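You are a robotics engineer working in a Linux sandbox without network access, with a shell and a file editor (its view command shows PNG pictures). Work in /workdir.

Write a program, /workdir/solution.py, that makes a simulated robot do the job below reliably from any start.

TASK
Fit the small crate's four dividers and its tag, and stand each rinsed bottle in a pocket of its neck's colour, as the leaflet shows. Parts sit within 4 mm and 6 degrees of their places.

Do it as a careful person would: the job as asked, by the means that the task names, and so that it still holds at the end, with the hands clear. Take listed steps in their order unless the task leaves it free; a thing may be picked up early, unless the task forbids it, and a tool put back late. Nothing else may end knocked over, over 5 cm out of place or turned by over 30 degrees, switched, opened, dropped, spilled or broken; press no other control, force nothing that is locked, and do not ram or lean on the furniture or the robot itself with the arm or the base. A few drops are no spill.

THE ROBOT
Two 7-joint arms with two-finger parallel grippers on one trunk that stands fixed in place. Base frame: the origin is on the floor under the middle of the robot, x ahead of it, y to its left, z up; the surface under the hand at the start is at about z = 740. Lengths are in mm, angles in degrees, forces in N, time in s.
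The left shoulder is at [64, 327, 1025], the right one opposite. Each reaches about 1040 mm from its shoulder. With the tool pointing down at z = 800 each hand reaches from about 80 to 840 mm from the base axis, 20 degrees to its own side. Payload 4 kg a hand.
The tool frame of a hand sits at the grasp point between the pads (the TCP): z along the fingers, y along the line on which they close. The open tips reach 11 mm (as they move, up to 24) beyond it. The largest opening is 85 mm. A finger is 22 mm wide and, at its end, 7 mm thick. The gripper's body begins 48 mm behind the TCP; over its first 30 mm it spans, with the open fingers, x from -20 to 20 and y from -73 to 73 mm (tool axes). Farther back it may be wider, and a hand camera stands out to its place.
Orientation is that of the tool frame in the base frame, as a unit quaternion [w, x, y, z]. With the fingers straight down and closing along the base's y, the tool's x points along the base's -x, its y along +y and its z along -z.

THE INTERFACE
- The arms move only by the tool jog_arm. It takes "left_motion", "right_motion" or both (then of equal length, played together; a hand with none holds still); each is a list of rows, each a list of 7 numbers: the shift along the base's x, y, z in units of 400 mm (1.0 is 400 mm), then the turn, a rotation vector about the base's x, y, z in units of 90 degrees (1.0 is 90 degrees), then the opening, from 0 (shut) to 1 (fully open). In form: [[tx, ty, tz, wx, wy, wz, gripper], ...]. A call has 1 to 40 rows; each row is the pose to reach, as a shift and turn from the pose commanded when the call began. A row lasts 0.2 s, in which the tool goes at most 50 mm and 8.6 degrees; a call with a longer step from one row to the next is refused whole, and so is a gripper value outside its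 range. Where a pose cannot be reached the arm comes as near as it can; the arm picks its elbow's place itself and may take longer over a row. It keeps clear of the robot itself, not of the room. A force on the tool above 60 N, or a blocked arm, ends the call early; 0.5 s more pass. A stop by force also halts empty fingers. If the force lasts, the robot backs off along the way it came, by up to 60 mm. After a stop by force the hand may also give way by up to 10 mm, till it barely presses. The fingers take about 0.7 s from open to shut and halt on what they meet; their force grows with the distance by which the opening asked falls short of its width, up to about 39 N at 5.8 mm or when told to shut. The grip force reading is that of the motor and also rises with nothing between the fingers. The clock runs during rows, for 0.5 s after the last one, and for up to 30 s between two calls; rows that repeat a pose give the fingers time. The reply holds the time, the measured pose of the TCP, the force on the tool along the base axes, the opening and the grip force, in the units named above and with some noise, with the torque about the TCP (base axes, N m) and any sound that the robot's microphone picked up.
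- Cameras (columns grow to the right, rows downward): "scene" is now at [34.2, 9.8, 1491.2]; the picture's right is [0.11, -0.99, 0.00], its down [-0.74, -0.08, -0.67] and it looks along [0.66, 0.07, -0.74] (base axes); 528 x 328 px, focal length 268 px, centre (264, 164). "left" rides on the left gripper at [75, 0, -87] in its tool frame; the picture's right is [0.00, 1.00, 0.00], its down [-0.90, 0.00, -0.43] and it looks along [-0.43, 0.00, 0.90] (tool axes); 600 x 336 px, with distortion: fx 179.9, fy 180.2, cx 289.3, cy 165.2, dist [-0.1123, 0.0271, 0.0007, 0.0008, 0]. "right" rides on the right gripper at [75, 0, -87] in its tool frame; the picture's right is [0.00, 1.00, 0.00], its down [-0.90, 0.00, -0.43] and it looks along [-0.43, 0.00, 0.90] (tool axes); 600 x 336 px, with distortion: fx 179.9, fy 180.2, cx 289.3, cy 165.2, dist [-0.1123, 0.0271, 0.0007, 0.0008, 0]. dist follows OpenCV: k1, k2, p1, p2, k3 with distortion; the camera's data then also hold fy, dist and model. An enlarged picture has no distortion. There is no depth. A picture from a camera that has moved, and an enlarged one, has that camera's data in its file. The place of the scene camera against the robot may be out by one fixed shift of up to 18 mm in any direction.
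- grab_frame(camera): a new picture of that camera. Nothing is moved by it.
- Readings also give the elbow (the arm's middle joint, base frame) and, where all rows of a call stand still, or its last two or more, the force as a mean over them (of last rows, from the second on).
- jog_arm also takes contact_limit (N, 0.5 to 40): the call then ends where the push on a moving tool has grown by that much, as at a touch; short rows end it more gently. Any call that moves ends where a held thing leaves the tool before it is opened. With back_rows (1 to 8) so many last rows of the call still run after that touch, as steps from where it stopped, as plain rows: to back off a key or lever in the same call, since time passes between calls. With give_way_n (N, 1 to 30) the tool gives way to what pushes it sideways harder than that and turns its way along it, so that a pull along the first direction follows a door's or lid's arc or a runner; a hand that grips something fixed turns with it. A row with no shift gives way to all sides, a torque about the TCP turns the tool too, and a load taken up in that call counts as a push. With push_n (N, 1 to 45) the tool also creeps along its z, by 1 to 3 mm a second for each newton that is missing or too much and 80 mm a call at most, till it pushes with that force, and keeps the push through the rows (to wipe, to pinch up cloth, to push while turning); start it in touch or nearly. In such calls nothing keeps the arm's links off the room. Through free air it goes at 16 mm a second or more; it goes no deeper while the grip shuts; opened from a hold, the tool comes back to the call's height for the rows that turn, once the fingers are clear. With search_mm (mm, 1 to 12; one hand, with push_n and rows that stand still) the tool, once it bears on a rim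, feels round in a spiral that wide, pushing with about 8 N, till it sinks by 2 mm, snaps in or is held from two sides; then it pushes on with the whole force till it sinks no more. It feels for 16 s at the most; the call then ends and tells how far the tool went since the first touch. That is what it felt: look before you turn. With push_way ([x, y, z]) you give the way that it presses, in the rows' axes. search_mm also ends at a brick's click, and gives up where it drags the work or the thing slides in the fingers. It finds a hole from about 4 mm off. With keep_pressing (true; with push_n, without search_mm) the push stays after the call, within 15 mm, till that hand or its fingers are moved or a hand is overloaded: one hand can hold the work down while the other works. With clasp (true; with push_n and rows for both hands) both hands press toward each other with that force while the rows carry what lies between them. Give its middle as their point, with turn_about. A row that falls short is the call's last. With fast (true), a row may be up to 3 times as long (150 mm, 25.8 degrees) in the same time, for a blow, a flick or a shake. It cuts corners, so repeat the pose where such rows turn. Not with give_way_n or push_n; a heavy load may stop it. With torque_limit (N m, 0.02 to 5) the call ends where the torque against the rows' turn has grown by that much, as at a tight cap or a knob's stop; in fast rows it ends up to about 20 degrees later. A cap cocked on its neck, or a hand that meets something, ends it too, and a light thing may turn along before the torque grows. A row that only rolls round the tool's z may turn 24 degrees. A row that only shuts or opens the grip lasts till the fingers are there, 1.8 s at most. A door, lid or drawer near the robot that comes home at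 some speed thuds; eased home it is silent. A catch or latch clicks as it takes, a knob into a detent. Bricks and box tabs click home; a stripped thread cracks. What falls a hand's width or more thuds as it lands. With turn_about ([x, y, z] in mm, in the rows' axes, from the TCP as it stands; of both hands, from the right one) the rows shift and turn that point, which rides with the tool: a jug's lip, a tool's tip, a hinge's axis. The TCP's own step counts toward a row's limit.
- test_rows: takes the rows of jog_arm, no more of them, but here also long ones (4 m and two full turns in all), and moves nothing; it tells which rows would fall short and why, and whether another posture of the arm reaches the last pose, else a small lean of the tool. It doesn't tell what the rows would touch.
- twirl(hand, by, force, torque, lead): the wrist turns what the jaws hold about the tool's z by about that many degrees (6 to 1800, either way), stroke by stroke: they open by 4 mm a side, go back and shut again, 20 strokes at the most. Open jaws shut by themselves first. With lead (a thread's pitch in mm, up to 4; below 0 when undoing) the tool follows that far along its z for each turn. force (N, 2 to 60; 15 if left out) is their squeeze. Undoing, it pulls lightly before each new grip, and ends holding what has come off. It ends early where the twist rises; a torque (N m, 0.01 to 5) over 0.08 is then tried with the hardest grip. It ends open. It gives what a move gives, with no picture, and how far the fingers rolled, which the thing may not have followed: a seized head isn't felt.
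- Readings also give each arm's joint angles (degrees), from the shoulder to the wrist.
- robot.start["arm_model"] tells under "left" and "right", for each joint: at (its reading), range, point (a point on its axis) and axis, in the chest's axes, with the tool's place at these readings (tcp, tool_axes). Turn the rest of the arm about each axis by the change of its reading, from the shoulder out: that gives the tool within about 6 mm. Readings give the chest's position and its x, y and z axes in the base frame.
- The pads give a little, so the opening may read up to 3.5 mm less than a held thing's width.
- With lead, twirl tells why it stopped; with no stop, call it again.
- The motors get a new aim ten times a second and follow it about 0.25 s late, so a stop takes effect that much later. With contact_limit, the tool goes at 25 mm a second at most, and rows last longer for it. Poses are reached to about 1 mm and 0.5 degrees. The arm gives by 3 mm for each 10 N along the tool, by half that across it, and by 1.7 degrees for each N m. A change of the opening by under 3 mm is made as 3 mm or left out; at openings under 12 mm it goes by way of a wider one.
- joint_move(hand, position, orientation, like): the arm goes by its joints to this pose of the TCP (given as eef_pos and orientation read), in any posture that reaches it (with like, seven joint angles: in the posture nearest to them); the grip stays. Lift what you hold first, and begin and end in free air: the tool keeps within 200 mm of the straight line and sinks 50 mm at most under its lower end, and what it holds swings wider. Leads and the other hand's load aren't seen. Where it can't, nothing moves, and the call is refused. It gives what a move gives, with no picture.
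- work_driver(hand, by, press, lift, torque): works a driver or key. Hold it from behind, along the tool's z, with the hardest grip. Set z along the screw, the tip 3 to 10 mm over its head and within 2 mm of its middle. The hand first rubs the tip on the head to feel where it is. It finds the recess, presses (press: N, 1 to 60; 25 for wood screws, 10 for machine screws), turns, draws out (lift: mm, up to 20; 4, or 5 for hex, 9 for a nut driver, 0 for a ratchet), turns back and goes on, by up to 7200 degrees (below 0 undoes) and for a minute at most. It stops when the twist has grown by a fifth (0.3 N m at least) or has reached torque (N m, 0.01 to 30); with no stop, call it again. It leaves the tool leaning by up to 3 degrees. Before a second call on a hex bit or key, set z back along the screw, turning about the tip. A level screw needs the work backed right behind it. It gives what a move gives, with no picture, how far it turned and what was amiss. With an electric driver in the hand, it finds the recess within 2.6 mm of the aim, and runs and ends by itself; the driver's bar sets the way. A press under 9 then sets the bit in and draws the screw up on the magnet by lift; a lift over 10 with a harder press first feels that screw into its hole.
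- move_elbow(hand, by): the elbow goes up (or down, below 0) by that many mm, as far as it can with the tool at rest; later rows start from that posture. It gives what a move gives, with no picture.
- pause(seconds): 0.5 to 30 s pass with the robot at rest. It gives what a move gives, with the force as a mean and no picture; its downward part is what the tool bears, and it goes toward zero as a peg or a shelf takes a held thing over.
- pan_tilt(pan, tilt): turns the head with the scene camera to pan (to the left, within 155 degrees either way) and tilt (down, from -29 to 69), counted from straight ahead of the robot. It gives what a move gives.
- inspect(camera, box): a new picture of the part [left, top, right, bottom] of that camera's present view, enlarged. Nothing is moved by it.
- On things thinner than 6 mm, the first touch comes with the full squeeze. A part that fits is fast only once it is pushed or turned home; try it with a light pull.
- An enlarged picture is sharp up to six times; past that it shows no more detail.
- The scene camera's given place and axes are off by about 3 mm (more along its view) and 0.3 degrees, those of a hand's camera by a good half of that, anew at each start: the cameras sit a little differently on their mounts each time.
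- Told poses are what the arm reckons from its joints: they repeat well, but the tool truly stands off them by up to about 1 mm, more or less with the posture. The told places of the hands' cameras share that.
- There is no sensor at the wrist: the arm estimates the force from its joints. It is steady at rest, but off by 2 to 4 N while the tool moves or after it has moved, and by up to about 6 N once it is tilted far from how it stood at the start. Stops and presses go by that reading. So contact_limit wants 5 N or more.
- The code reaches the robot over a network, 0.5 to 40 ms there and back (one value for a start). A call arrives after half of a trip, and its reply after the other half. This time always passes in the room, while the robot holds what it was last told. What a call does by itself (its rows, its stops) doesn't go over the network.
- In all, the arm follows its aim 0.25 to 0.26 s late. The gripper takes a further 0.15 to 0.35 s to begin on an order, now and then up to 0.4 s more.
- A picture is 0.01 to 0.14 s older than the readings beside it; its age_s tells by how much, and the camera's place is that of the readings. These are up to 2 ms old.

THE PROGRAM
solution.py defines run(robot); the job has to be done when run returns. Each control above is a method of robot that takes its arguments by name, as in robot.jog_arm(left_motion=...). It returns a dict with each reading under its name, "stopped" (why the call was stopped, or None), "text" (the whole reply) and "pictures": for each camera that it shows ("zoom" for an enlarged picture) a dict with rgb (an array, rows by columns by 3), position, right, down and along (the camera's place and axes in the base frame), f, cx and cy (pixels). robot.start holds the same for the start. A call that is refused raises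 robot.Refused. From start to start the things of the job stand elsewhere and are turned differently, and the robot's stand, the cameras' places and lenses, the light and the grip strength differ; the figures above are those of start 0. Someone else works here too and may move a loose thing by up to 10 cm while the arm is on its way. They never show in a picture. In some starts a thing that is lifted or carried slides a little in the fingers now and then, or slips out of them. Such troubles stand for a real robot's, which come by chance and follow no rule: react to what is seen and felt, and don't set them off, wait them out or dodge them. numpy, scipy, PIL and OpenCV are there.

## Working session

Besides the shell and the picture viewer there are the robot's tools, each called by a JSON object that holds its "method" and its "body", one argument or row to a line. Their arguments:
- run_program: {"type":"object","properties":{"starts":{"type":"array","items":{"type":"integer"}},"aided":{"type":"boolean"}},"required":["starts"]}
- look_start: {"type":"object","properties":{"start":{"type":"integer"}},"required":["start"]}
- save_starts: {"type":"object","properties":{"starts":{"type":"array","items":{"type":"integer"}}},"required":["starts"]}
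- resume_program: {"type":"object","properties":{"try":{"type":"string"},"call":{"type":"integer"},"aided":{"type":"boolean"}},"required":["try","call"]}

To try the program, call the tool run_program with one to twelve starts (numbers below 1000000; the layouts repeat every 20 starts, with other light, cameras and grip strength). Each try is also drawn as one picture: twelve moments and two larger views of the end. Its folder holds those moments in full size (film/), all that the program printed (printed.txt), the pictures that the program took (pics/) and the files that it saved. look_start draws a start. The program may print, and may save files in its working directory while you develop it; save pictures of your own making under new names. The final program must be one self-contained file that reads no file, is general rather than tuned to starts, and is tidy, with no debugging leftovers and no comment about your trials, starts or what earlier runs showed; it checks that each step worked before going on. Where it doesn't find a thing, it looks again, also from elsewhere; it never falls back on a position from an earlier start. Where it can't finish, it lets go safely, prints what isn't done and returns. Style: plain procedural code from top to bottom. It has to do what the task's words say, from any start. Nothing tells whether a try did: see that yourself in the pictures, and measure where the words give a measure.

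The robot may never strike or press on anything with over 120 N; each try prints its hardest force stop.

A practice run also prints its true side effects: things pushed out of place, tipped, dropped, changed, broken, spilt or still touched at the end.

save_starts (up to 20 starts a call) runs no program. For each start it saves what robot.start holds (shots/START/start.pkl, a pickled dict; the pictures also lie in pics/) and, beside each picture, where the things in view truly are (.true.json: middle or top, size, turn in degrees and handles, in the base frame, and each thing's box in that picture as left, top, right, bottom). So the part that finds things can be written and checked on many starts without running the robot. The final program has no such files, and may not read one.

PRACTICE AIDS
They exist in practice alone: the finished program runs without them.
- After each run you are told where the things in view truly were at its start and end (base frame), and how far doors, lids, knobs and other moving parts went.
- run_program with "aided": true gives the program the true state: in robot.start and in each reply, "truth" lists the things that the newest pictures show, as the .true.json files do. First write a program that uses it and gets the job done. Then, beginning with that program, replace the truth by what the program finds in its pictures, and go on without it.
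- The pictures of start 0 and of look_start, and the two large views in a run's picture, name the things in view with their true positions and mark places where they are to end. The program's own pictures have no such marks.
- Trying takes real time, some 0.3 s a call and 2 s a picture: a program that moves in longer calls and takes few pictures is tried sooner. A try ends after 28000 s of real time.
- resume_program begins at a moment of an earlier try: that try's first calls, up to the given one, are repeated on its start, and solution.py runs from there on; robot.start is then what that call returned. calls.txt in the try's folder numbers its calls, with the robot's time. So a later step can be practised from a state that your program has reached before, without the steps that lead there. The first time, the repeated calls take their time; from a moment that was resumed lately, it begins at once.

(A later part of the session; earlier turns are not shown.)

```bash
cd /workdir && cat src/a_base.py
```

```text
"""Fit the crate's dividers, sort the bottles into it and put its tag in, in the leaflet's order.

Lengths are in mm and angles in degrees, in the robot's base frame. The crate's own frame has
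its origin in the middle of the pockets and x toward the purple end.
"""
import itertools
import math

import cv2
import numpy as np
from scipy.optimize import least_squares
from scipy.sparse.csgraph import dijkstra
from scipy.spatial import Delaunay
from scipy.spatial.transform import Rotation

# ---------------------------------------------------------------------------- the things

TABLE = 740.0
MIDDLE = np.array([580.0, 60.0, 0.0])      # of the part of the table that is searched
COLOURS = ("green", "orange", "pink", "purple")
PITCH = 69.0                       # from pocket to pocket
RIM = TABLE + 120.0
FLOOR = TABLE + 6.0                # inside the crate
CRATE_HALF = np.array([153.0, 82.0])
RIM_CORNERS = [(x, y, RIM) for x in (-150.0, 150.0) for y in (-90.0, 90.0)]
HOLDER_X, HOLDER_TOP, HOLDER_FLOOR = 145.5, TABLE + 102.0, TABLE + 75.0
LONG, SHORT, DIVIDER_HEIGHT, THICK = 274.0, 136.0, 110.0, 3.0
TAG_WIDTH, TAG_HEIGHT = 50.0, 75.0
CORNER = 4.0                       # the radius of a divider's corners
RACK_HALF, RACK_FLOOR, RACK_TOP = np.array([150.0, 46.0]), TABLE + 8.0, TABLE + 26.0
RACK_PLACES = [(LONG, 0.0, 34.0), (SHORT, -80.0, 0.0), (SHORT, 80.0, 0.0), (SHORT, -80.0, -34.0), (SHORT, 80.0, -34.0)]
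TUB_HALF, TUB_RIM = np.array([185.0, 149.0]), TABLE + 70.0
BOTTLE_HEIGHT, BOTTLE_RADIUS, COLLAR_RADIUS = 228.0, 29.0, 18.0
COLLAR_MIDDLE, COLLAR_GRIP, BODY_GRIP = 205.0, 215.0, 100.0        # above the bottle's foot
WALL_MIDDLE, WALL_THICK = 75.5, 13.0       # of the crate's long walls, at the rim
CLUTTER_TOP = TABLE + 270.0        # nothing on the table is taller
PATCH_Y, PATCH_HALF = 75.15, (24.25, 5.15)  # of the coloured patches on the rim
HUES = {"red": (3, 11, 0.4, 2), "orange": (25, 11, 0.64, 2), "yellow": (47, 10, 0.42, 2), "green": (100, 30, 0.42, 2),
        "teal": (179, 14, 0.3, 2), "blue": (222, 16, 0.35, 2), "purple": (275, 31, 0.3, 2), "pink": (333, 22, 0.25, 0.68),
        "brown": (27, 10, 0.33, 0.7)}      # hue, its tolerance, least and most saturation

# ---------------------------------------------------------------------------- the robot

HANDS = ("left", "right")
UP = np.array([0.0, 0.0, 1.0])
FINGERS_DOWN = np.diag([1.0, -1.0, -1.0])  # the hand's camera is on the far side
HOME = np.array([0.0, -8.0, 0.0, 72.0, 0.0, 90.0, 0.0])
CAMERA = np.array([75.0, 0.0, -87.0])      # in the tool's frame
WRIST_BACK = 309.0                 # from the TCP to the wrist's middle
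WRIST_REACH = 715.0                # from the shoulder, with the elbow still a little bent
FULL_OPENING = 85.0
TIP = 24.0                         # from the TCP to the ends of the shut fingers
UNFIT = 1000.0                     # the cost from which a route is not taken

# ---------------------------------------------------------------------------- how things are handled

PLATE_GRIP, TAG_GRIP = DIVIDER_HEIGHT - 8.0, TAG_HEIGHT - 3.0      # the TCP above their lower edge
BODY_SHORT = 4.0                   # the TCP stays this far short of a lying bottle's axis
PLATE_OPENING, TAG_OPENING, COLLAR_OPENING, BODY_OPENING = 24.0, 62.0, 56.0, 68.0
PLATE_CARRY, BOTTLE_CARRY = RIM + PLATE_GRIP + 18.0, RIM + COLLAR_GRIP + 20.0    # heights of the TCP
TAG_CARRY, HAND_OVER = RIM + TAG_GRIP + 8.0, TABLE + 210.0
PLATE_TILTS, BOTTLE_TILTS, TAG_TILTS = (0, 12, -12, 25, -25), (0, 14, 27, 40), (10, 17, 25)
SWIVELS = np.array([0.0, -25.0, 25.0, -50.0, 50.0, -80.0, 80.0])
CENTRED = 2.2                      # a bottle this near to its pocket's middle is left there
NUDGES = [(0, 0, 0), (1.5, 0, 0), (-1.5, 0, 0), (0, 1.5, 0), (0, -1.5, 0), (3, 0, 0), (-3, 0, 0)]

S = {}    # the robot, its latest readings and its models
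W = {}    # what has been seen of the table


class Setback(Exception):
    """A step did not work; it may be tried again after a new look."""


# ---------------------------------------------------------------------------- geometry

def unit(v):
    return np.asarray(v, float) / np.linalg.norm(v, axis=-1, keepdims=True)


def turn_by(vector):
    """The rotation matrix of a rotation vector in degrees."""
    return Rotation.from_rotvec(vector, degrees=True).as_matrix()


def turn_between(a, b):
    """The rotation vector, in degrees, that takes the frames a to the frames b."""
    return Rotation.from_matrix(b @ np.swapaxes(a, -1, -2)).as_rotvec(degrees=True)


def yawed(angle):
    c, s = math.cos(math.radians(angle)), math.sin(math.radians(angle))
    return np.array([[c, -s, 0.0], [s, c, 0.0], [0.0, 0.0, 1.0]])


def heading(v):
    return math.degrees(math.atan2(v[1], v[0]))


def wrapped(angle):
    return (angle + 180.0) % 360.0 - 180.0


def frame(z, x):
    """The frame with this z axis whose x axis is nearest to x."""
    z = unit(z)
    x = unit(x - z * np.dot(x, z))
    return np.stack([x, np.cross(z, x), z], axis=1)


def pointing(yaw, tilt=0.0):
    """The tool with its camera toward yaw and its fingers leaning that way by tilt."""
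    return yawed(yaw) @ turn_by([0.0, -tilt, 0.0]) @ FINGERS_DOWN


def at_height(p, z):
    return np.array([p[0], p[1], z])


def placed(place, points):
    """Points of a thing's own frame in the base frame; place is its x, y and yaw."""
    return np.asarray(points, float) @ yawed(place[2]).T + [place[0], place[1], 0.0]


def place_in(place, x, y, turn=0.0):
    """A place that is given in a thing's own frame."""
    return np.array([*placed(place, [x, y, 0.0])[:2], place[2] + turn])


def box_distance(points, place, half, top):
    """How far the points are from a box that stands on the table; below 0 inside it."""
    local = (points - [place[0], place[1], 0.0]) @ yawed(place[2])
    d = np.stack([abs(local[..., 0]) - half[0], abs(local[..., 1]) - half[1], local[..., 2] - top], -1)
    return np.linalg.norm(np.maximum(d, 0.0), axis=-1) + np.minimum(d.max(-1), 0.0)


def segment_distance(points, a, b):
    along = np.clip(((points - a) * (b - a)).sum(-1) / (((b - a) ** 2).sum(-1) + 1e-9), 0.0, 1.0)
    return np.linalg.norm(points - a - along[..., None] * (b - a), axis=-1)


def pocket(crate, colour, side):
    """The middle of a pocket's floor."""
    return placed(crate, [(COLOURS.index(colour) - 1.5) * PITCH, side * PITCH / 2, FLOOR])


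# ---------------------------------------------------------------------------- readings and moves

def call(control, **arguments):
    reply = getattr(S["robot"], control)(**arguments)
    if "left_eef_pos" in reply:
        S["now"] = reply
    return reply


def pose(hand):
    """The TCP and the tool's frame, as last commanded."""
    return S["aim"][hand]


def note_aim(hand, goal=None):
    """Keep the pose that was asked for if the hand is there, else the one that it reads."""
    w, x, y, z = S["now"][hand + "_orientation"]
    p, R = np.array(S["now"][hand + "_eef_pos"], float), Rotation.from_quat([x, y, z, w]).as_matrix()
    there = goal and np.linalg.norm(p - goal[0]) < 1.3 and np.linalg.norm(turn_between(R, goal[1])) < 0.5
    S["aim"][hand] = goal if there else (p, R)


def joints(hand):
    return np.array(S["now"][hand + "_joint angles"], float)


def opening(hand):
    return S["now"][hand + "_opening"]


def other(hand):
    return "right" if hand == "left" else "left"


def send(hand, path, **options):
    """Run poses as rows of one call and return why it stopped, if it did."""
    p0, R0 = pose(hand)
    grip = S["grip"][hand] / FULL_OPENING
    rows = [[float(v) for v in (*(p - p0) / 400.0, *turn_between(R0, R) / 90.0, grip)] for p, R in path]
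    stopped = call("jog_arm", **{hand + "_motion": rows}, **options)["stopped"]
    note_aim(hand, None if stopped else path[-1])
    return stopped


def eased(a, b, step):
    """The poses of a straight move from a to b that starts and ends gently."""
    turn = turn_between(a[1], b[1])
    count = math.ceil(max(np.linalg.norm(b[0] - a[0]) / step, np.linalg.norm(turn) / (step / 5.6), 1e-6)) + 2
    speed = np.minimum(np.minimum(np.arange(1, count + 1), np.arange(count, 0, -1)), 3)
    return [(a[0] + f * (b[0] - a[0]), turn_by(f * turn) @ a[1]) for f in np.cumsum(speed) / speed.sum()]


def move(hand, *poses, step=45.0):
    """Go through the poses in straight lines, in free air."""
    for goal in poses:
        if np.allclose(pose(hand)[0], goal[0], atol=0.05) and np.allclose(pose(hand)[1], goal[1], atol=1e-3):
            continue
        path = eased(pose(hand), goal, step)
        for first in range(0, len(path), 22):
            stopped = send(hand, path[first:first + 22])
            if stopped:
                raise Setback(stopped)
        if np.linalg.norm(pose(hand)[0] - goal[0]) > 12.0:
            raise Setback(f"the {hand} hand fell short")


def feel(hand, goal, limit=7.0, first=0.0, last=0.0):
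    """Creep to a pose, most gently over the first and the last stretch; True if something was touched."""
    p, R = pose(hand)
    length, runs = max(np.linalg.norm(goal[0] - p), 0.1), [0.0]
    while runs[-1] < length:
        quick = min(20.0, length - last - runs[-1]) if runs[-1] >= first else 0.0
        runs.append(min(length, runs[-1] + max(2.5, quick)))
    turn = turn_between(R, goal[1])
    path = [(p + f * (goal[0] - p), turn_by(f * turn) @ R) for f in np.array(runs[1:]) / length]
    return any(send(hand, path[k:k + 40], contact_limit=limit) for k in range(0, len(path), 40))


def set_grip(hand, width):
    if abs(width - S["grip"][hand]) > 1.0:
        S["grip"][hand] = width
        send(hand, [pose(hand)] * 2)


def shifted(hand, by):
    p, R = pose(hand)
    return p + by, R
```

```bash
cd /workdir && cat src/b_plan.py src/c_see.py
```

```text
# ---------------------------------------------------------------------------- the arms' model

def read_arm_model(start, hand):
    model = start["arm_model"][hand]
    chest, axes = np.array(start["chest position"]), np.array(start["chest axes"]).T
    spin = np.array([np.cross(np.eye(3), axis) for axis in unit(np.array(model["axis"]) @ axes.T)])
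    points = np.array(model["point"]) @ axes.T + chest
    return {"at": np.array(model["at"]), "range": np.array(model["range"]), "points": points,
            "axes": unit(np.array(model["axis"]) @ axes.T), "spin": spin, "spin2": spin @ spin,
            "tcp": axes @ model["tcp"] + chest, "tool": axes @ np.array(model["tool_axes"]).T,
            "shoulder": at_height(points[0], points[1][2])}


def forward(hand, q):
    """For rows of joint angles: the TCP, the tool's frame, and each joint's point and axis."""
    arm = S["arm"][hand]
    change = np.radians(np.atleast_2d(q) - arm["at"])[..., None, None]
    turns = np.eye(3) + np.sin(change) * arm["spin"] + (1 - np.cos(change)) * arm["spin2"]
    R, t = np.tile(np.eye(3), (len(turns), 1, 1)), np.zeros((len(turns), 3))
    points, axes = np.zeros((2, len(turns), 7, 3))
    for j in range(7):
        points[:, j], axes[:, j] = R @ arm["points"][j] + t, R @ arm["axes"][j]
        R = R @ turns[:, j]
        t = points[:, j] - R @ arm["points"][j]
    return R @ arm["tcp"] + t, R @ arm["tool"], points, axes


def inverse(hand, p, R, q, rounds):
    """Joint angles near q for the poses, by least motion as in jog_arm, and how far they miss."""
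    low, high = S["arm"][hand]["range"].T
    for _ in range(rounds):
        tcp, tool, points, axes = forward(hand, q)
        error = np.hstack([(p - tcp) / 300.0, np.radians(turn_between(tool, R))])
        jacobian = np.concatenate([np.cross(axes, tcp[:, None] - points) / 300.0, axes], 2)
        square = jacobian.transpose(0, 2, 1) @ jacobian + 1e-3 * np.eye(6)
        change = (jacobian @ np.linalg.solve(square, error[..., None]))[..., 0]
        change *= np.minimum(1.0, 0.5 / (abs(change).max(1, keepdims=True) + 1e-9))
        q = np.clip(q + np.degrees(change), low, high)
    return q, 300.0 * np.linalg.norm(error, axis=1)


def hand_balls(width):
    """Balls (x, y, z, radius) in the tool's frame that enclose the hand; the first six are its fingers."""
    pairs = [(0, width / 2 + 4, 12, 10), (0, width / 2 + 7, -10, 12), (0, width / 2 + 20, -36, 14),
             (0, 52, -70, 18), (0, 20, -66, 21), (58, 25, -150, 25)]
    single = [(-38, 0, -96, 19), (-38, 0, -122, 19), (82, 0, -104, 27), (0, 0, -115, 41),
              (0, 0, -165, 41), (0, 0, -215, 41), (0, 0, -262, 45), (0, 0, -WRIST_BACK, 50)]
    return np.array([(x, side * y, z, r) for x, y, z, r in pairs for side in (1, -1)] + single, float)


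def balls_at(p, R, balls):
    return p[..., None, :] + balls[:, :3] @ np.swapaxes(R, -1, -2)


def link_balls(points):
    """Middles of balls of radius 50 along the upper arm and the forearm."""
    shoulder, elbow, wrist = points[:, 1], points[:, 3], points[:, 5]
    return np.stack([shoulder + f * (elbow - shoulder) for f in (0.4, 0.6, 0.8, 1.0)]
                    + [elbow + f * (wrist - elbow) for f in (0.25, 0.5, 0.75)], 1)


def arm_balls(hand, q, width):
    """Middles and radii of the balls that enclose a whole arm."""
    tcp, tool, points, _ = forward(hand, q)
    balls = hand_balls(width)
    return (np.concatenate([balls_at(tcp, tool, balls), link_balls(points)], 1),
            np.concatenate([balls[:, 3], np.full(7, 50.0)]))


# ---------------------------------------------------------------------------- choosing routes

def penalty(margin, hard, soft):
    """0 where the margin is ample, growing as it shrinks, and unfit under the hard bound."""
    return 30.0 * np.clip((soft - margin) / (soft - hard), 0.0, 3.0) ** 2 + UNFIT * (margin < hard)


def is_upright(bottle):
    return bottle["axis"][2] > 0.9


def bottle_distance(points, bottle):
    foot, axis = bottle["foot"], bottle["axis"]
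    body = segment_distance(points, foot + 25.0 * axis, foot + 125.0 * axis) - BOTTLE_RADIUS
    neck = segment_distance(points, foot + 125.0 * axis, foot + 213.0 * axis) - COLLAR_RADIUS - 3.0
    return np.minimum(body, neck)


def wall_distance(points):
    """Walls stand left of and behind the table, no nearer than the things on it."""
    return np.minimum(W["left_bound"] - points[..., 1], W["far_bound"] - points[..., 0])


def clearance(points, radii, spare):
    """How far the balls keep from the standing bottles, the walls and the robot's mast."""
    gap = np.minimum(wall_distance(points), np.linalg.norm(points[..., :2], axis=-1) - 110.0)
    for bottle in W["bottles"]:
        if bottle is not spare and is_upright(bottle):
            gap = np.minimum(gap, bottle_distance(points, bottle))
    return (gap - radii).min(-1)


def low_clearance(points, radii):
    """How far the balls keep from the table, the crate, the rack and the tub."""
    gap = points[..., 2] - TABLE
    for place, half, top in W["boxes"].values():
        gap = np.minimum(gap, box_distance(points, place, half, top))
    return (gap - radii).min(-1)


def posture_cost(hand, q, width):
    """What speaks against postures: joints near their ends, links near the room or the other arm."""
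    low, high = S["arm"][hand]["range"].T
    points, radii = arm_balls(hand, q, width)
    theirs, their_radii = arm_balls(other(hand), joints(other(hand)), opening(other(hand)))
    apart = np.linalg.norm(points[:, :, None] - theirs[0], axis=-1) - radii[:, None] - their_radii
    return (penalty(np.minimum(q - low, high - q).min(1), 4.0, 20.0)
            + 0.5 * np.minimum(penalty(abs(q[:, 5]), 0.0, 20.0), 60.0)
            + penalty(clearance(points[:, -7:], radii[-7:], None), 0.0, 40.0)
            + penalty(points[:, -7:, 2].min(1) - 50.0 - RIM, 0.0, 40.0)
            + penalty(apart.min((1, 2)), 15.0, 50.0))


def wrist_span(hand, p, R):
    return np.linalg.norm(p - WRIST_BACK * R[..., 2] - S["arm"][hand]["shoulder"], axis=-1)


def within_reach(hand, p, R):
    """The pose, drawn level toward the shoulder as far as the arm's length asks."""
    out = p - WRIST_BACK * R[:, 2] - S["arm"][hand]["shoulder"]
    level = np.hypot(out[0], out[1])
    allowed = math.sqrt(max((WRIST_REACH - 15.0) ** 2 - out[2] ** 2, 100.0 ** 2))
    return p - at_height(out, 0.0) * max(0.0, 1.0 - allowed / level), R


def raised(hand, p, R):
    """The pose, lifted until the whole hand is over everything on the table."""
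    balls = hand_balls(FULL_OPENING)
    lowest = (balls_at(p, R, balls)[:, 2] - balls[:, 3]).min()
    return within_reach(hand, p + UP * max(0.0, CLUTTER_TOP + 10.0 - lowest), R)


def sampled(routes):
    """Routes of equally many poses, filled in with poses along their straight moves."""
    P = np.array([[p for p, _ in route] for route in routes])
    R = np.array([[r for _, r in route] for route in routes])
    places, frames = [P[:, 0]], [R[:, 0]]
    for k in range(1, P.shape[1]):
        shift, turn = P[:, k] - P[:, k - 1], turn_between(R[:, k - 1], R[:, k])
        count = math.ceil(max(np.linalg.norm(shift, axis=1).max() / 35.0,
                              np.linalg.norm(turn, axis=1).max() / 12.0, 0.1))
        for f in np.arange(1, count + 1) / count:
            places.append(P[:, k - 1] + f * shift)
            frames.append(turn_by(f * turn) @ R[:, k - 1])
    return np.stack(places, 1), np.stack(frames, 1)


def hand_cost(hand, routes, width, spare=None):
    """What speaks against routes, as far as the hand alone tells."""
    P, R = sampled(routes)
    balls = hand_balls(width)
    points = balls_at(P, R, balls)
    return (penalty(clearance(points, balls[:, 3], spare).min(1), 1.0, 18.0)
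            + penalty(low_clearance(points[..., 6:, :], balls[6:, 3]).min(1), 1.0, 12.0)
            + penalty(WRIST_REACH + 12.0 - wrist_span(hand, P, R).max(1), 0.0, 45.0))


def swing_cost(hand, start, goals):
    """What speaks against going by the joints from one posture to each of the goals."""
    q = (start + np.linspace(0.05, 1.0, 14)[:, None, None] * (goals - start)).reshape(-1, 7)
    points, radii = arm_balls(hand, q, FULL_OPENING)
    cost = (posture_cost(hand, q, FULL_OPENING)
            + penalty((points[..., 2] - radii).min(1) - CLUTTER_TOP, -20.0, 0.0)
            + penalty((wall_distance(points) - radii).min(1), -10.0, 10.0))
    return cost.reshape(14, -1).max(0) + abs(goals - start).max(1) / 15.0


def seeds(hand, p, R):
    """Postures to search from: the elbow up and swung to either side, the hand rolled both ways."""
    out = p - WRIST_BACK * R[:, 2] - S["arm"][hand]["shoulder"]
    toward = heading(out) * (-1.0 if hand == "left" else 1.0)
    return [[toward + swing, 25.0, 1.2 * swing, 85.0, 0.0, 65.0, roll]
            for swing in (-35.0, 0.0, 25.0, 50.0) for roll in (-110.0, 0.0, 110.0)]


def choose(hand, routes, costs, width, spare=None):
    """The best of the routes: its number, the posture in which to come down to it and its cost."""
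    routes = [[raised(hand, *route[0])] + route for route in routes]
    costs = np.asarray(costs, float) + hand_cost(hand, routes, width, spare)
    best = None, None, UNFIT
    for batch in np.array_split(np.argsort(costs), math.ceil(len(costs) / 24))[:5]:
        if costs[batch[0]] >= best[2]:
            break
        starts = [[joints(hand)] + seeds(hand, *routes[i][0]) for i in batch]
        which = np.repeat(np.arange(len(batch)), len(starts[0]))
        P, R = sampled([routes[i] for i in batch])
        first, miss = inverse(hand, P[which, 0], R[which, 0], np.concatenate(starts), 25)
        which, first = which[miss < 2.0], first[miss < 2.0]
        if len(which) == 0:
            continue
        q, worst = first, np.zeros(len(which))
        for k in range(P.shape[1]):
            q, miss = inverse(hand, P[which, k], R[which, k], q, 3)
            worst = np.maximum(worst, posture_cost(hand, q, width) + UNFIT * (miss > 4.0))
        coming = np.minimum(swing_cost(hand, joints(hand), first), 15.0 + swing_cost(hand, HOME, first))
        total = costs[batch[which]] + worst + coming
        k = total.argmin()
        if total[k] < best[2]:
            best = int(batch[which[k]]), first[k], total[k]
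    return best


def swing(hand, goal, splits=2):
    """Go to a posture by the joints, in shorter legs if the robot refuses the whole."""
    start = joints(hand)
    if abs(goal - start).max() < 1.5:
        return
    tcp, tool, _, _ = forward(hand, goal)
    x, y, z, w = Rotation.from_matrix(tool[0]).as_quat()
    try:
        reply = call("joint_move", hand=hand, position=tcp[0].tolist(), like=goal.tolist(),
                     orientation=[float(w), float(x), float(y), float(z)])
    except S["robot"].Refused as refusal:
        if splits == 0:
            raise Setback(str(refusal))
        swing(hand, (start + goal) / 2, splits - 1)
        swing(hand, goal, splits - 1)
        return
    note_aim(hand, None if reply["stopped"] else (tcp[0], tool[0]))
    if reply["stopped"]:
        raise Setback(reply["stopped"])


def rise(hand):
    """Lift the hand over everything on the table."""
    goal = raised(hand, *pose(hand))
    if np.linalg.norm(goal[0] - pose(hand)[0]) > 8.0:
        move(hand, goal)


def go_home(hand):
    if abs(joints(hand) - HOME).max() > 25.0 or np.linalg.norm(pose(hand)[0] - forward(hand, HOME)[0][0]) > 10.0:
        rise(hand)
        if joints(hand)[1] < -25.0:        # the upper arm leans out: raise it before it swings round
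            swing(hand, joints(hand) + (HOME - joints(hand)) * [0.25, 0.85, 0.25, 0.25, 0.25, 0.25, 0.25])
        swing(hand, HOME)


def begin_route(hand, what, routes, costs, width, spare=None):
    """Choose among the routes, bring the hand to the first pose of the best and return its number."""
    rise(hand)
    best, posture, _ = choose(hand, routes, costs, width, spare)
    if best is None:
        W["crowded"] = np.array([p[:2] for p, _ in routes[0] if p[2] < CLUTTER_TOP]).reshape(-1, 2)
        raise Setback(f"the {hand} hand has no clear way to {what}")
    if swing_cost(hand, joints(hand), posture[None])[0] > 15.0 + swing_cost(hand, HOME, posture[None])[0]:
        swing(hand, HOME)
    set_grip(hand, width)
    swing(hand, posture)
    move(hand, routes[best][0])
    return best


# ---------------------------------------------------------------------------- pictures

def project(view, points):
    """The pixels at which a picture shows points."""
    d = np.asarray(points, float) - view["position"]
    depth = np.maximum(d @ view["along"], 1.0)
    x, y = d @ view["right"] / depth, d @ view["down"] / depth
    if view.get("dist") is not None:
        k1, k2, p1, p2, _ = view["dist"]
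        r2 = x * x + y * y
        k = 1.0 + k1 * r2 + k2 * r2 * r2
        x, y = x * k + 2 * p1 * x * y + p2 * (r2 + 2 * x * x), y * k + p1 * (r2 + 2 * y * y) + 2 * p2 * x * y
    return np.stack([view["cx"] + view["f"] * x, view["cy"] + view.get("fy", view["f"]) * y], -1)


def trued(view, errors):
    """A picture with its camera shifted and turned along its own axes."""
    axes = np.array([view["right"], view["down"], view["along"]])
    right, down, along = turn_by(errors[3:]) @ axes
    return dict(view, position=view["position"] + errors[:3] @ axes, right=right, down=down, along=along)


def developed(camera, raw):
    """A picture with the camera's place corrected and its colour cast taken out."""
    rgb = np.asarray(raw["rgb"], np.float32)[..., :3] / 255.0
    if camera not in S["gains"]:
        pixels = cv2.blur(rgb, (5, 5)).reshape(-1, 3)
        light = pixels.max(1)
        grey = pixels[(pixels.min(1) > 0.68 * light) & (light > 0.2) & (light < 0.95)]
        S["gains"][camera] = np.median(grey.mean(1, keepdims=True) / grey, axis=0) if len(grey) else np.float32(1.0)
    view = {key: np.array(raw[key], float) for key in ("position", "right", "down", "along")}
    view.update({key: raw[key] for key in ("f", "fy", "cx", "cy", "dist") if raw.get(key) is not None})
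    return trued(dict(view, rgb=rgb * S["gains"][camera], maps={}, camera=camera), S["errors"][camera])


def picture(camera):
    call("pause", seconds=0.5)
    return developed(camera, call("grab_frame", camera=camera)["pictures"][camera])


def enlarged_box(camera, box):
    return developed(camera, call("inspect", camera=camera, box=[float(v) for v in box])["pictures"]["zoom"])


def enlarged(whole, points, most=4.0):
    """A picture of the part of the whole view that holds the points."""
    size = np.array(whole["rgb"].shape[1::-1], float)
    pixels = np.clip(project(whole, points).reshape(-1, 2), 0.0, size)
    low, high = pixels.min(0), pixels.max(0)
    half = size / 2 * np.clip(((high - low) / size).max(), 1.0 / most, 0.9)
    middle = np.clip((low + high) / 2, half, size - half)
    return enlarged_box(whole["camera"], [*(middle - half), *(middle + half)])


def stitched(whole, parts):
    """A picture at three times the size, filled in with its enlarged parts."""
    view = dict(whole, f=3.0 * whole["f"], fy=3.0 * whole["f"], cx=3.0 * whole["cx"], cy=3.0 * whole["cy"], dist=None, maps={},
                rgb=cv2.resize(whole["rgb"], None, fx=3, fy=3, interpolation=cv2.INTER_LINEAR))
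    for part in parts:
        k = view["f"] / part["f"]
        onto = np.array([[k, 0.0, view["cx"] - 0.5 - k * (part["cx"] - 0.5)], [0.0, k, view["cy"] - 0.5 - k * (part["cy"] - 0.5)]])
        size = view["rgb"].shape[1::-1]
        covered = cv2.warpAffine(np.ones(part["rgb"].shape[:2], np.float32), onto, size) > 0.4
        view["rgb"][covered] = cv2.warpAffine(part["rgb"], onto, size, borderMode=cv2.BORDER_REPLICATE)[covered]
    return view


def around(point, radius):
    return point + radius * np.vstack([np.eye(3), -np.eye(3)])


def set_crate(place):
    W["crate"] = np.array(place, float)
    W["boxes"]["crate"] = W["crate"], CRATE_HALF, RIM
    for bottle in W["bottles"]:
        if "side" in bottle:
            bottle["foot"] = pocket(place, bottle["colour"], bottle["side"])


def crate_shift(place):
    """How far the crate's corners would go to come to a place."""
    return np.linalg.norm(placed(place, RIM_CORNERS) - placed(W["crate"], RIM_CORNERS), axis=1).max()


def set_rack(place):
    W["boxes"]["rack"] = place, RACK_HALF, RACK_FLOOR + DIVIDER_HEIGHT if W["plates"] else RACK_TOP


def set_tub(place):
    """Note the tub, and the room behind it in which the leaflet leans back."""
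    W["boxes"]["tub"] = place, TUB_HALF, TUB_RIM
    W["boxes"]["leaflet's foot"] = (place[0] + 320.0, place[1] + 62.0, 0.0), (120.0, 256.0), TABLE + 130.0
    W["boxes"]["leaflet"] = (place[0] + 350.0, place[1] + 62.0, 0.0), (100.0, 256.0), TABLE + 265.0
    W["far_bound"] = max(W["far_bound"], place[0] + 400.0)


def note_ground():
    """Remember where things have stood: the table reaches at least that far."""
    for name in ("crate", "rack", "tub"):
        place, half, _ = W["boxes"][name]
        W["ground"] += [placed(place, [x * half[0], y * half[1], 0.0])[:2] for x in (-0.8, 0.8) for y in (-0.7, 0.7)]
    W["ground"] += [bottle["foot"][:2] for bottle in W["bottles"]]
    W["left_bound"] = max([W["left_bound"]] + [bottle["foot"][1] + 39.0 for bottle in W["bottles"]])


def begin_seeing():
    S.update(gains={}, errors={camera: np.zeros(6) for camera in ("scene", *HANDS)}, patch_edges=patch_edges())
    W.update(bottles=[], plates=[], tag=None, let_in=set(), boxes={}, ground=[], crowded=[],
             left_bound=450.0, far_bound=900.0, stale=True)
```

```bash
cd /workdir && cat src/d_1core.py src/d_2things.py src/d_3bottles.py src/d_4parts.py
```

```text
# ---------------------------------------------------------------------------- finding things in pictures

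def share(rgb, colour):
    """How surely pixels have a colour, from 0 to 1."""
    hue, saturation, value = np.moveaxis(cv2.cvtColor(rgb, cv2.COLOR_RGB2HSV), -1, 0)
    middle, width, least, most = HUES[colour]
    return (np.clip((width - abs(wrapped(hue - middle))) / 4.0 + 0.5, 0.0, 1.0) * np.clip((value - 0.06) / 0.04, 0.0, 1.0)
            * np.clip(np.minimum(saturation - least, most - saturation) / 0.1 + 0.5, 0.0, 1.0))


def pixels_at(image, pixels):
    """An image's values at pixels of any array shape; 0 outside it."""
    flat = np.clip(pixels.reshape(-1, 2) - 0.5, -9.0, 9999.0).astype(np.float32)
    padded = np.resize(flat, (-(-len(flat) // 512), 512, 2))
    values = cv2.remap(image, padded, None, cv2.INTER_LINEAR)
    return values.reshape(-1, *image.shape[2:])[:len(flat)].reshape(pixels.shape[:-1] + image.shape[2:])


def colour_map(view, colour):
    """How surely each pixel has a colour; "light" stands for thin lines that are lighter than both their sides."""
    if colour not in view["maps"]:
        rgb = cv2.GaussianBlur(view["rgb"], (0, 0), 0.7)
        if colour == "light":
            beside = cv2.morphologyEx(rgb.min(-1), cv2.MORPH_OPEN, cv2.getStructuringElement(cv2.MORPH_ELLIPSE, (7, 7)))
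            view["maps"][colour] = (np.clip(8.0 * (rgb.min(-1) - beside) / (beside + 0.1) - 0.2, 0.0, 1.0)
                                    * np.clip(8.0 * (rgb.min(-1) / (rgb.max(-1) + 1e-3) - 0.62), 0.0, 1.0))
        else:
            view["maps"][colour] = share(rgb, colour)
    return view["maps"][colour]


def shows(view, colour, points):
    """How surely the picture shows a colour at points of the room."""
    return pixels_at(colour_map(view, colour), project(view, points))


def search(view, marks, middle, reach, step, yaws):
    """The place (x, y, yaw) at which a thing's marks match best, and how well, up to 1.

    Marks are a colour, a weight and points in the thing's frame; under 0 the colour must be absent.
    """
    size = 2 * round(reach / step) + 1
    rim = math.ceil(max(np.hypot(p[0], p[1]) for _, _, points in marks for p in points) / step) + 1
    x, y = (np.mgrid[:size + 2 * rim, :size + 2 * rim] - size // 2 - rim) * step + np.reshape(middle[:2], (2, 1, 1))
    layers = {(colour, z): shows(view, colour, np.stack([x, y, np.full(x.shape, z)], -1))
              for colour, z in {(colour, p[2]) for colour, _, points in marks for p in points}}
    best = np.array([*middle[:2], yaws[0]]), -np.inf
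    for yaw in yaws:
        total = np.zeros((size, size), np.float32)
        for colour, weight, points in marks:
            for p, (i, j, _) in zip(points, np.rint(placed((0.0, 0.0, yaw), points) / step).astype(int) + rim):
                total += weight * layers[colour, p[2]][i:i + size, j:j + size]
        total = cv2.GaussianBlur(total, (3, 3), 0.6)
        i, j = np.unravel_index(total.argmax(), total.shape)
        if total[i, j] > best[1]:
            best = np.array([x[i + rim, 0], y[0, j + rim], yaw]), total[i, j]
    return best[0], best[1] / sum(weight * len(points) for _, weight, points in marks if weight > 0)


def find_edges(view, points, along, outward, inside, beyond, reach):
    """Seek each edge of an outline within reach of where it is expected.

    The edges run along one direction and have a colour inside them; beyond may name the
    colour outside. Returned are their normals in the picture, how far along these they lie,
    the pixels to a mm, and which of them were found.
    """
    pixels = project(view, points)
    tangent = unit(project(view, points + 0.5 * along) - pixels + 1e-9)
    normal = tangent[:, ::-1] * [1.0, -1.0]
    normal *= np.sign(((project(view, points + 0.5 * outward) - pixels) * normal).sum(1) + 1e-9)[:, None]
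    scale = view["f"] / np.maximum((points - view["position"]) @ view["along"], 30.0)
    count, gap = math.ceil(2.0 * (reach * scale.max() + 1.0)), 5
    offsets = 0.5 * np.arange(-count - gap, count + gap + 1)
    rgb = np.mean([pixels_at(view["rgb"], (pixels + k * tangent)[:, None] + offsets[:, None] * normal[:, None])
                   for k in (-1.0, 0.0, 1.0)], axis=0)
    rgb = cv2.GaussianBlur(rgb, (7, 1), 1.2)
    inner, outer = rgb[:, :-2 * gap], rgb[:, 2 * gap:]
    likely = np.zeros(inner.shape[:2])
    for colour, next_to in set(zip(inside, beyond)):
        rows = (inside == colour) & (beyond == next_to)
        if colour == "light":
            likely[rows] = np.clip(4.0 * (inner[rows].min(-1) / (outer[rows].min(-1) + 0.02) - 1.05), 0.0, 1.0)
        else:
            apart = share(outer[rows], next_to) if next_to else 1.0 - share(outer[rows], colour)
            likely[rows] = share(inner[rows], colour) * apart
    change = np.maximum(((rgb[:, gap - 1:-gap - 1] - rgb[:, gap + 1:1 - gap]) * unit(inner - outer + 1e-6)).sum(-1), 0.0)
    offsets, rows = offsets[gap:-gap], np.arange(len(points))
    peak = np.pad((change[:, 1:-1] >= change[:, :-2]) & (change[:, 1:-1] >= change[:, 2:]), ((0, 0), (1, 1)))
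    near = np.maximum(0.0, 1.0 - 0.7 * (offsets / (reach * scale[:, None] + 1.0)) ** 2)
    k = np.clip((peak * likely * near * np.sqrt(change)).argmax(1), 1, len(offsets) - 2)
    before, at, after = (change[rows, k + i] for i in (-1, 0, 1))
    offset = offsets[k] + 0.25 * np.clip((after - before) / (2.0 * at - before - after + 1e-9), -2.0, 2.0)
    spot = pixels + offset[:, None] * normal
    framed = ((spot > 4.0) & (spot < np.array(view["rgb"].shape[1::-1]) - 4.0)).all(1)
    return normal, (spot * normal).sum(1), scale, framed & peak[rows, k] & (likely[rows, k] > 0.3) & (at > 0.008)


def fit(views, outline, start, spread, reaches):
    """Adjust a thing's measures until its outline lies on the edges in the pictures.

    outline(view, measures) gives the first arguments of find_edges; spread tells how well the
    measures are known beforehand. Returned are the measures, their uncertainty and the share
    of the edges that agree with them.
    """
    x, spread = np.array(start, float), np.array(spread, float)
    for reach in reaches:
        normal, wanted, scale, found = map(np.concatenate, zip(*[find_edges(*outline(view, x), reach) for view in views]))
        noise = np.hypot(0.35 / scale, 0.2)

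        def misses(x):
            pixels = np.concatenate([project(*outline(view, x)[:2]) for view in views])
            return ((pixels * normal).sum(1) - wanted) / scale

        slopes = np.stack([(misses(x + step) - misses(x - step)) / 0.1 for step in 0.05 * np.eye(len(x))], 1)
        miss = misses(x)
        for tolerance in np.geomspace(reach, reach / 4.0, 6):
            weights = found / noise ** 2 / (1.0 + miss ** 2 / (tolerance ** 2 + 4.0 * noise ** 2)) ** 2 / 4.0
            square = slopes.T * weights @ slopes + np.diag(spread ** -2.0)
            step = np.linalg.solve(square, (start - x) / spread ** 2 - slopes.T * weights @ miss)
            x, miss = x + step, miss + slopes @ step
    return x, np.sqrt(np.diag(np.linalg.inv(square))), np.mean(found & (abs(miss) < 3.0 * noise))


# ---------------------------------------------------------------------------- the crate in pictures

def crate_marks(view, place):
    """The rim's patches, the red between them, what lies past them and the panels under them, as the camera sees them."""
    _, across, height = (view["position"] - at_height(place, RIM)) @ yawed(place[2])
    marks = []
    for y in (PATCH_Y, -PATCH_Y):
        away = np.sign(y - across)
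        marks.append(("red", 1.0, [(k * PITCH, y, RIM) for k in range(-2, 3)]))
        if away * y > 0.0:
            marks.append(("red", -0.4, [(k * PITCH, y + 11.0 * away, RIM) for k in range(-2, 3)]))
        for k, colour in enumerate(COLOURS):
            run = (k - 1.5) * PITCH + np.array([-19.0, 0.0, 19.0])
            marks += [(colour, 1.0, [(x, y, RIM) for x in run]),
                      (colour, -0.4, [(x, y + past * away, RIM) for x in run for past in (11.0, 18.0)])]
            if abs(y - across) > 0.4 * height:
                marks.append((colour, 0.6, [(x, 0.96 * y - 3.0 * away, RIM - 30.0) for x in run]))
    return marks


def patch_edges():
    """Points on the edges of the rim's patches, the way out of the patch, and the colours on both sides."""
    edges = []
    for (k, colour), wall, side in itertools.product(enumerate(COLOURS), (1, -1), (1, -1)):
        x, y = (k - 1.5) * PITCH, wall * PATCH_Y
        edges += [((x + t, y + side * PATCH_HALF[1], RIM), (0, side, 0), colour, "") for t in np.linspace(-19, 19, 5)]
        edges += [((x + side * PATCH_HALF[0], y + t, RIM), (side, 0, 0), colour, "red") for t in (-2.2, 0.0, 2.2)]
    return [np.array(column) for column in zip(*edges)]


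def crate_outline(view, x):
    """The measures are the crate's x, y, yaw and height error, and perhaps the camera's six errors."""
    points, outward, inside, beyond = S["patch_edges"]
    outward = outward @ yawed(x[2]).T
    view = trued(view, x[4:]) if len(x) > 4 else view
    return view, placed(x, points) + x[3] * UP, np.cross(UP, outward), outward, inside, beyond


def rough_crate(view, near, reach, turn):
    place = search(view, crate_marks(view, near), near, reach, 4.0, near[2] + np.arange(-turn, turn + 1, 3.0))[0]
    return search(view, crate_marks(view, place), place, 30.0, 2.0, place[2] + np.arange(-4.0, 5.0))[0]


def find_crate(view, starts):
    """The crate's place, fitted from the best of the starts, or None."""
    x, doubt, agreeing = max((fit([view], crate_outline, [*start, 0.0], [4.0, 4.0, 2.0, 0.7], (5.0, 3.0, 2.0, 1.5))
                              for start in starts), key=lambda one: one[2])
    return x[:3] if agreeing > 0.2 and max(doubt[:2]) < 0.6 and doubt[2] < 0.4 else None


# ---------------------------------------------------------------------------- bottles in pictures

def on_bottle(view, middles, axes, spots):
    """Points on bottles, given the middles of their collars, and the ways out from their axes.

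    A spot is a height, a radius and how far round it lies: from -1 to 1 on the side that the camera sees.
    """
    height, radius, fraction = np.array(spots, float).T[..., None]
    middles, axes = middles[..., None, :], axes[..., None, :]
    toward = np.cross(np.cross(axes, view["position"] - middles), axes) + 1e-6
    angle = fraction * np.arccos(np.minimum(radius / np.linalg.norm(toward, axis=-1, keepdims=True), 0.9))
    out = np.cos(angle) * unit(toward) + np.sin(angle) * np.cross(axes, unit(toward))
    return middles + (height - COLLAR_MIDDLE) * axes + radius * out, out


def bottle_outline(view, x, colour, axis):
    """The measures are the middle of the collar and a turn about the upright."""
    axis, arc = yawed(x[3]) @ axis, np.linspace(-0.8, 0.8, 9)
    edges = [(223.4, 17.4, f, 1) for f in arc] + [(187.2, 18.5, f, -1) for f in arc]
    edges += [(height, 18.25, f, 0) for height in (207.0, 211.0, 215.0, 219.0) for f in (1.0, -1.0)]
    if axis[2] < 0.9:
        edges += [(height, BOTTLE_RADIUS, f, 0) for height in (43.0, 49.0, 55.0, 61.0) for f in (1.0, -1.0)]
    edges = np.array(edges)
    points, out = on_bottle(view, x[:3], axis, edges[:, :3])
    ring, inside = edges[:, 3:], np.where(edges[:, 0] > 100.0, colour, "yellow")
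    return (view, points, np.where(ring != 0, np.cross(axis, out), axis), np.where(ring != 0, ring * axis, out),
            inside, np.full(len(edges), ""))


def bottle_match(view, colour, middles, axes):
    """How well the picture shows such bottles, up to 1: by the collar, and by the label too where they lie."""
    def seen(colour, heights, radius, fractions):
        spots = [(height, radius, f) for height in heights for f in fractions]
        return shows(view, colour, on_bottle(view, middles, axes, spots)[0]).mean(-1)

    collar = (seen(colour, (191.0, 200.0, 210.0, 220.0), COLLAR_RADIUS, (-0.7, -0.35, 0.0, 0.35, 0.7))
              - 0.4 * seen(colour, (195.0, 212.0), 23.0, (-1.0, 1.0)) - 0.4 * seen(colour, (180.0,), 19.0, (-0.4, 0.0, 0.4)))
    if axes[0, 2] > 0.9:
        return collar
    label = (seen("yellow", (41.0, 52.0, 63.0), BOTTLE_RADIUS, (-0.75, -0.4, 0.0, 0.4, 0.75))
             - 0.4 * seen("yellow", (45.0, 59.0), 35.0, (-1.0, 1.0)) - 0.4 * seen("yellow", (26.0, 78.0), BOTTLE_RADIUS, (-0.3, 0.3)))
    return np.minimum((collar + label) / 2.0, 2.5 * np.minimum(collar, label))


def seek_bottles(view, colour, near, reach, axes, loose):
    """Bottles whose collars lie within reach of a point and at its height, give or take loose, and that point one of the ways.

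    Each comes with the share of its outline that the picture shows.
    """
    step = np.clip(reach / 20.0, 1.0, 3.0)
    run = np.arange(-reach, reach + 0.1, step)
    middles = near + np.stack(np.meshgrid(run, run, 0.0), -1).reshape(-1, 3)
    upright = axes[0][2] > 0.9
    front = on_bottle(view, middles, axes[0], [(COLLAR_MIDDLE, COLLAR_RADIUS * upright, 0.0)])[0][:, 0]
    middles = middles[shows(view, colour, front) > 0.5]
    middles, axes = np.repeat(middles, len(axes), 0), np.tile(axes, (len(middles), 1))
    if not upright:
        label = on_bottle(view, middles, axes, [(42.0, BOTTLE_RADIUS, 0.0), (62.0, BOTTLE_RADIUS, 0.0)])[0]
        labelled = shows(view, "yellow", label).max(1, initial=0.0) > 0.5
        middles, axes = middles[labelled], axes[labelled]
    match = bottle_match(view, colour, middles, axes) if len(middles) else np.zeros(1)
    found = []
    while len(found) < 6 and match.max() > 0.3:
        middle, axis = middles[match.argmax()], axes[match.argmax()]
        match[np.linalg.norm(middles - middle, axis=1) < min(35.0, reach / 3.0)] = 0.0
        x, _, agreeing = fit([view], lambda view, x: bottle_outline(view, x, colour, axis), [*middle, 0.0],
                             [4.0, 4.0, loose, 3.0], (4.0, 2.0, 1.2, 1.2))
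        axis = yawed(x[3]) @ axis
        found.append(({"colour": colour, "foot": x[:3] - COLLAR_MIDDLE * axis, "axis": axis}, agreeing))
    return sorted(found, key=lambda one: -one[1])


# ---------------------------------------------------------------------------- tub, rack, dividers and tag in pictures

def find_tub(view):
    """The tub's place by its rim, or None."""
    def rim(out, sides):
        (x, y), run = TUB_HALF + out, np.linspace(-0.7, 0.7, 6)
        return ([(side * x, t * y, TUB_RIM) for side in (1, -1) for t in run]
                + [(t * x, side * y, TUB_RIM) for side in sides for t in run])

    marks = [("teal", 1.0, rim(-5.0, (1, -1))), ("teal", -0.6, rim(5.0, (1,))), ("teal", -0.3, rim(14.0, (1,)))]
    place, match = search(view, marks, (560.0, -250.0), 380.0, 4.0, np.arange(-135.0, -44.0, 2.0))
    return place if match > 0.6 else None


def find_rack(view):
    """The rack's place by its near side, which no divider hides, or None."""
    x, y = RACK_HALF
    run = np.linspace(-0.97 * x, 0.97 * x, 14)
    marks = [("brown", 1.0, [(t, 4.0 - y, RACK_TOP) for t in run] + [(t, -y, TABLE + 6.0) for t in run]),
             ("brown", -1.0, [(t, -y - 5.0, TABLE) for t in run]),
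             ("brown", -2.0, [(side * (x + 5.0), -y, TABLE + h) for side in (1, -1) for h in (8.0, 22.0)])]
    place = search(view, marks, (450.0, 120.0), 320.0, 4.0, np.arange(-140.0, -39.0, 2.0))[0]
    place, match = search(view, marks, place, 20.0, 1.0, place[2] + np.arange(-3.0, 3.1, 0.5))
    return place if match > 0.5 else None


def top_run(length):
    """Places along a divider's top edge, clear of the long one's slots."""
    run = np.linspace(-length / 2 + 4.0, length / 2 - 4.0, 20)
    return run[abs(run - PITCH * np.round(run / PITCH)) > 7.0] if length == LONG else run


def rough_plate(view, length, near, top, reach):
    """The place near another at which a divider's top edge shows as a light line, and how well it does."""
    marks = [("light", 1.0, [(t, 0.0, top) for t in top_run(length)]),
             ("light", -0.5, [(side * (length / 2 + t), 0.0, top) for side in (1, -1) for t in (1.0, 3.0, 6.0, 9.0)])]
    return search(view, marks, near, reach, 1.0, near[2] + np.arange(-3.0, 3.1, 0.5))


def plate_outline(view, x, length, top, ends):
    """The measures are the x, y and yaw of a divider's top edge; ends names the rounded corners to use."""
    edges = [((t, side * THICK / 2, top), (1, 0, 0), (0, side, 0)) for t in top_run(length) for side in (1, -1)]
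    eye = (view["position"] - at_height(x, top - CORNER)) @ yawed(x[2])
    for end in ends:
        centre = end * (length / 2 - CORNER)
        out = end * unit([eye[2], 0.0, centre - eye[0]])
        edges += [([centre, 0.0, top - CORNER] + CORNER * out, (0, 1, 0), out)] * 4
    points, along, outward = (np.array(column, float) for column in zip(*edges))
    return (view, placed(x, points), along @ yawed(x[2]).T, outward @ yawed(x[2]).T,
            np.full(len(edges), "light"), np.full(len(edges), ""))


def rough_tag(view, near, top, reach):
    """The place near another at which the tag shows with its top at that height, and how well it does."""
    x = TAG_WIDTH / 2
    marks = [("blue", 1.0, [(t, 0.0, top - down) for t in (3.0 - x, 0.0, x - 3.0) for down in (3.0, 36.0, 44.0)]),
             ("blue", -0.5, [(t, 0.0, top + 5.0) for t in (-15.0, 0.0, 15.0)]
              + [(side * (x + 3.0), 0.0, top - down) for side in (1, -1) for down in (5.0, 20.0, 40.0)])]
    return search(view, marks, near, reach, 1.5, near[2] + np.arange(-6.0, 6.1, 2.0))


def tag_outline(view, x, top):
    """The measures are the tag's x, y and yaw."""
    run, across, _ = (view["position"] - at_height(x, top)) @ yawed(x[2])
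    edges = [((t, -np.sign(across) * THICK / 2, top), (1, 0, 0), (0, 0, 1)) for t in np.linspace(-19.0, 19.0, 8)]
    for side in (1, -1):
        y = np.sign(across) * np.sign(TAG_WIDTH / 2 - side * run) * THICK / 2
        edges += [((side * TAG_WIDTH / 2, y, top - down), (0, 0, 1), (side, 0, 0)) for down in np.linspace(7.0, 45.0, 6)]
    points, along, outward = (np.array(column, float) for column in zip(*edges))
    return (view, placed(x, points), along @ yawed(x[2]).T, outward @ yawed(x[2]).T,
            np.full(len(edges), "blue"), np.full(len(edges), ""))
```

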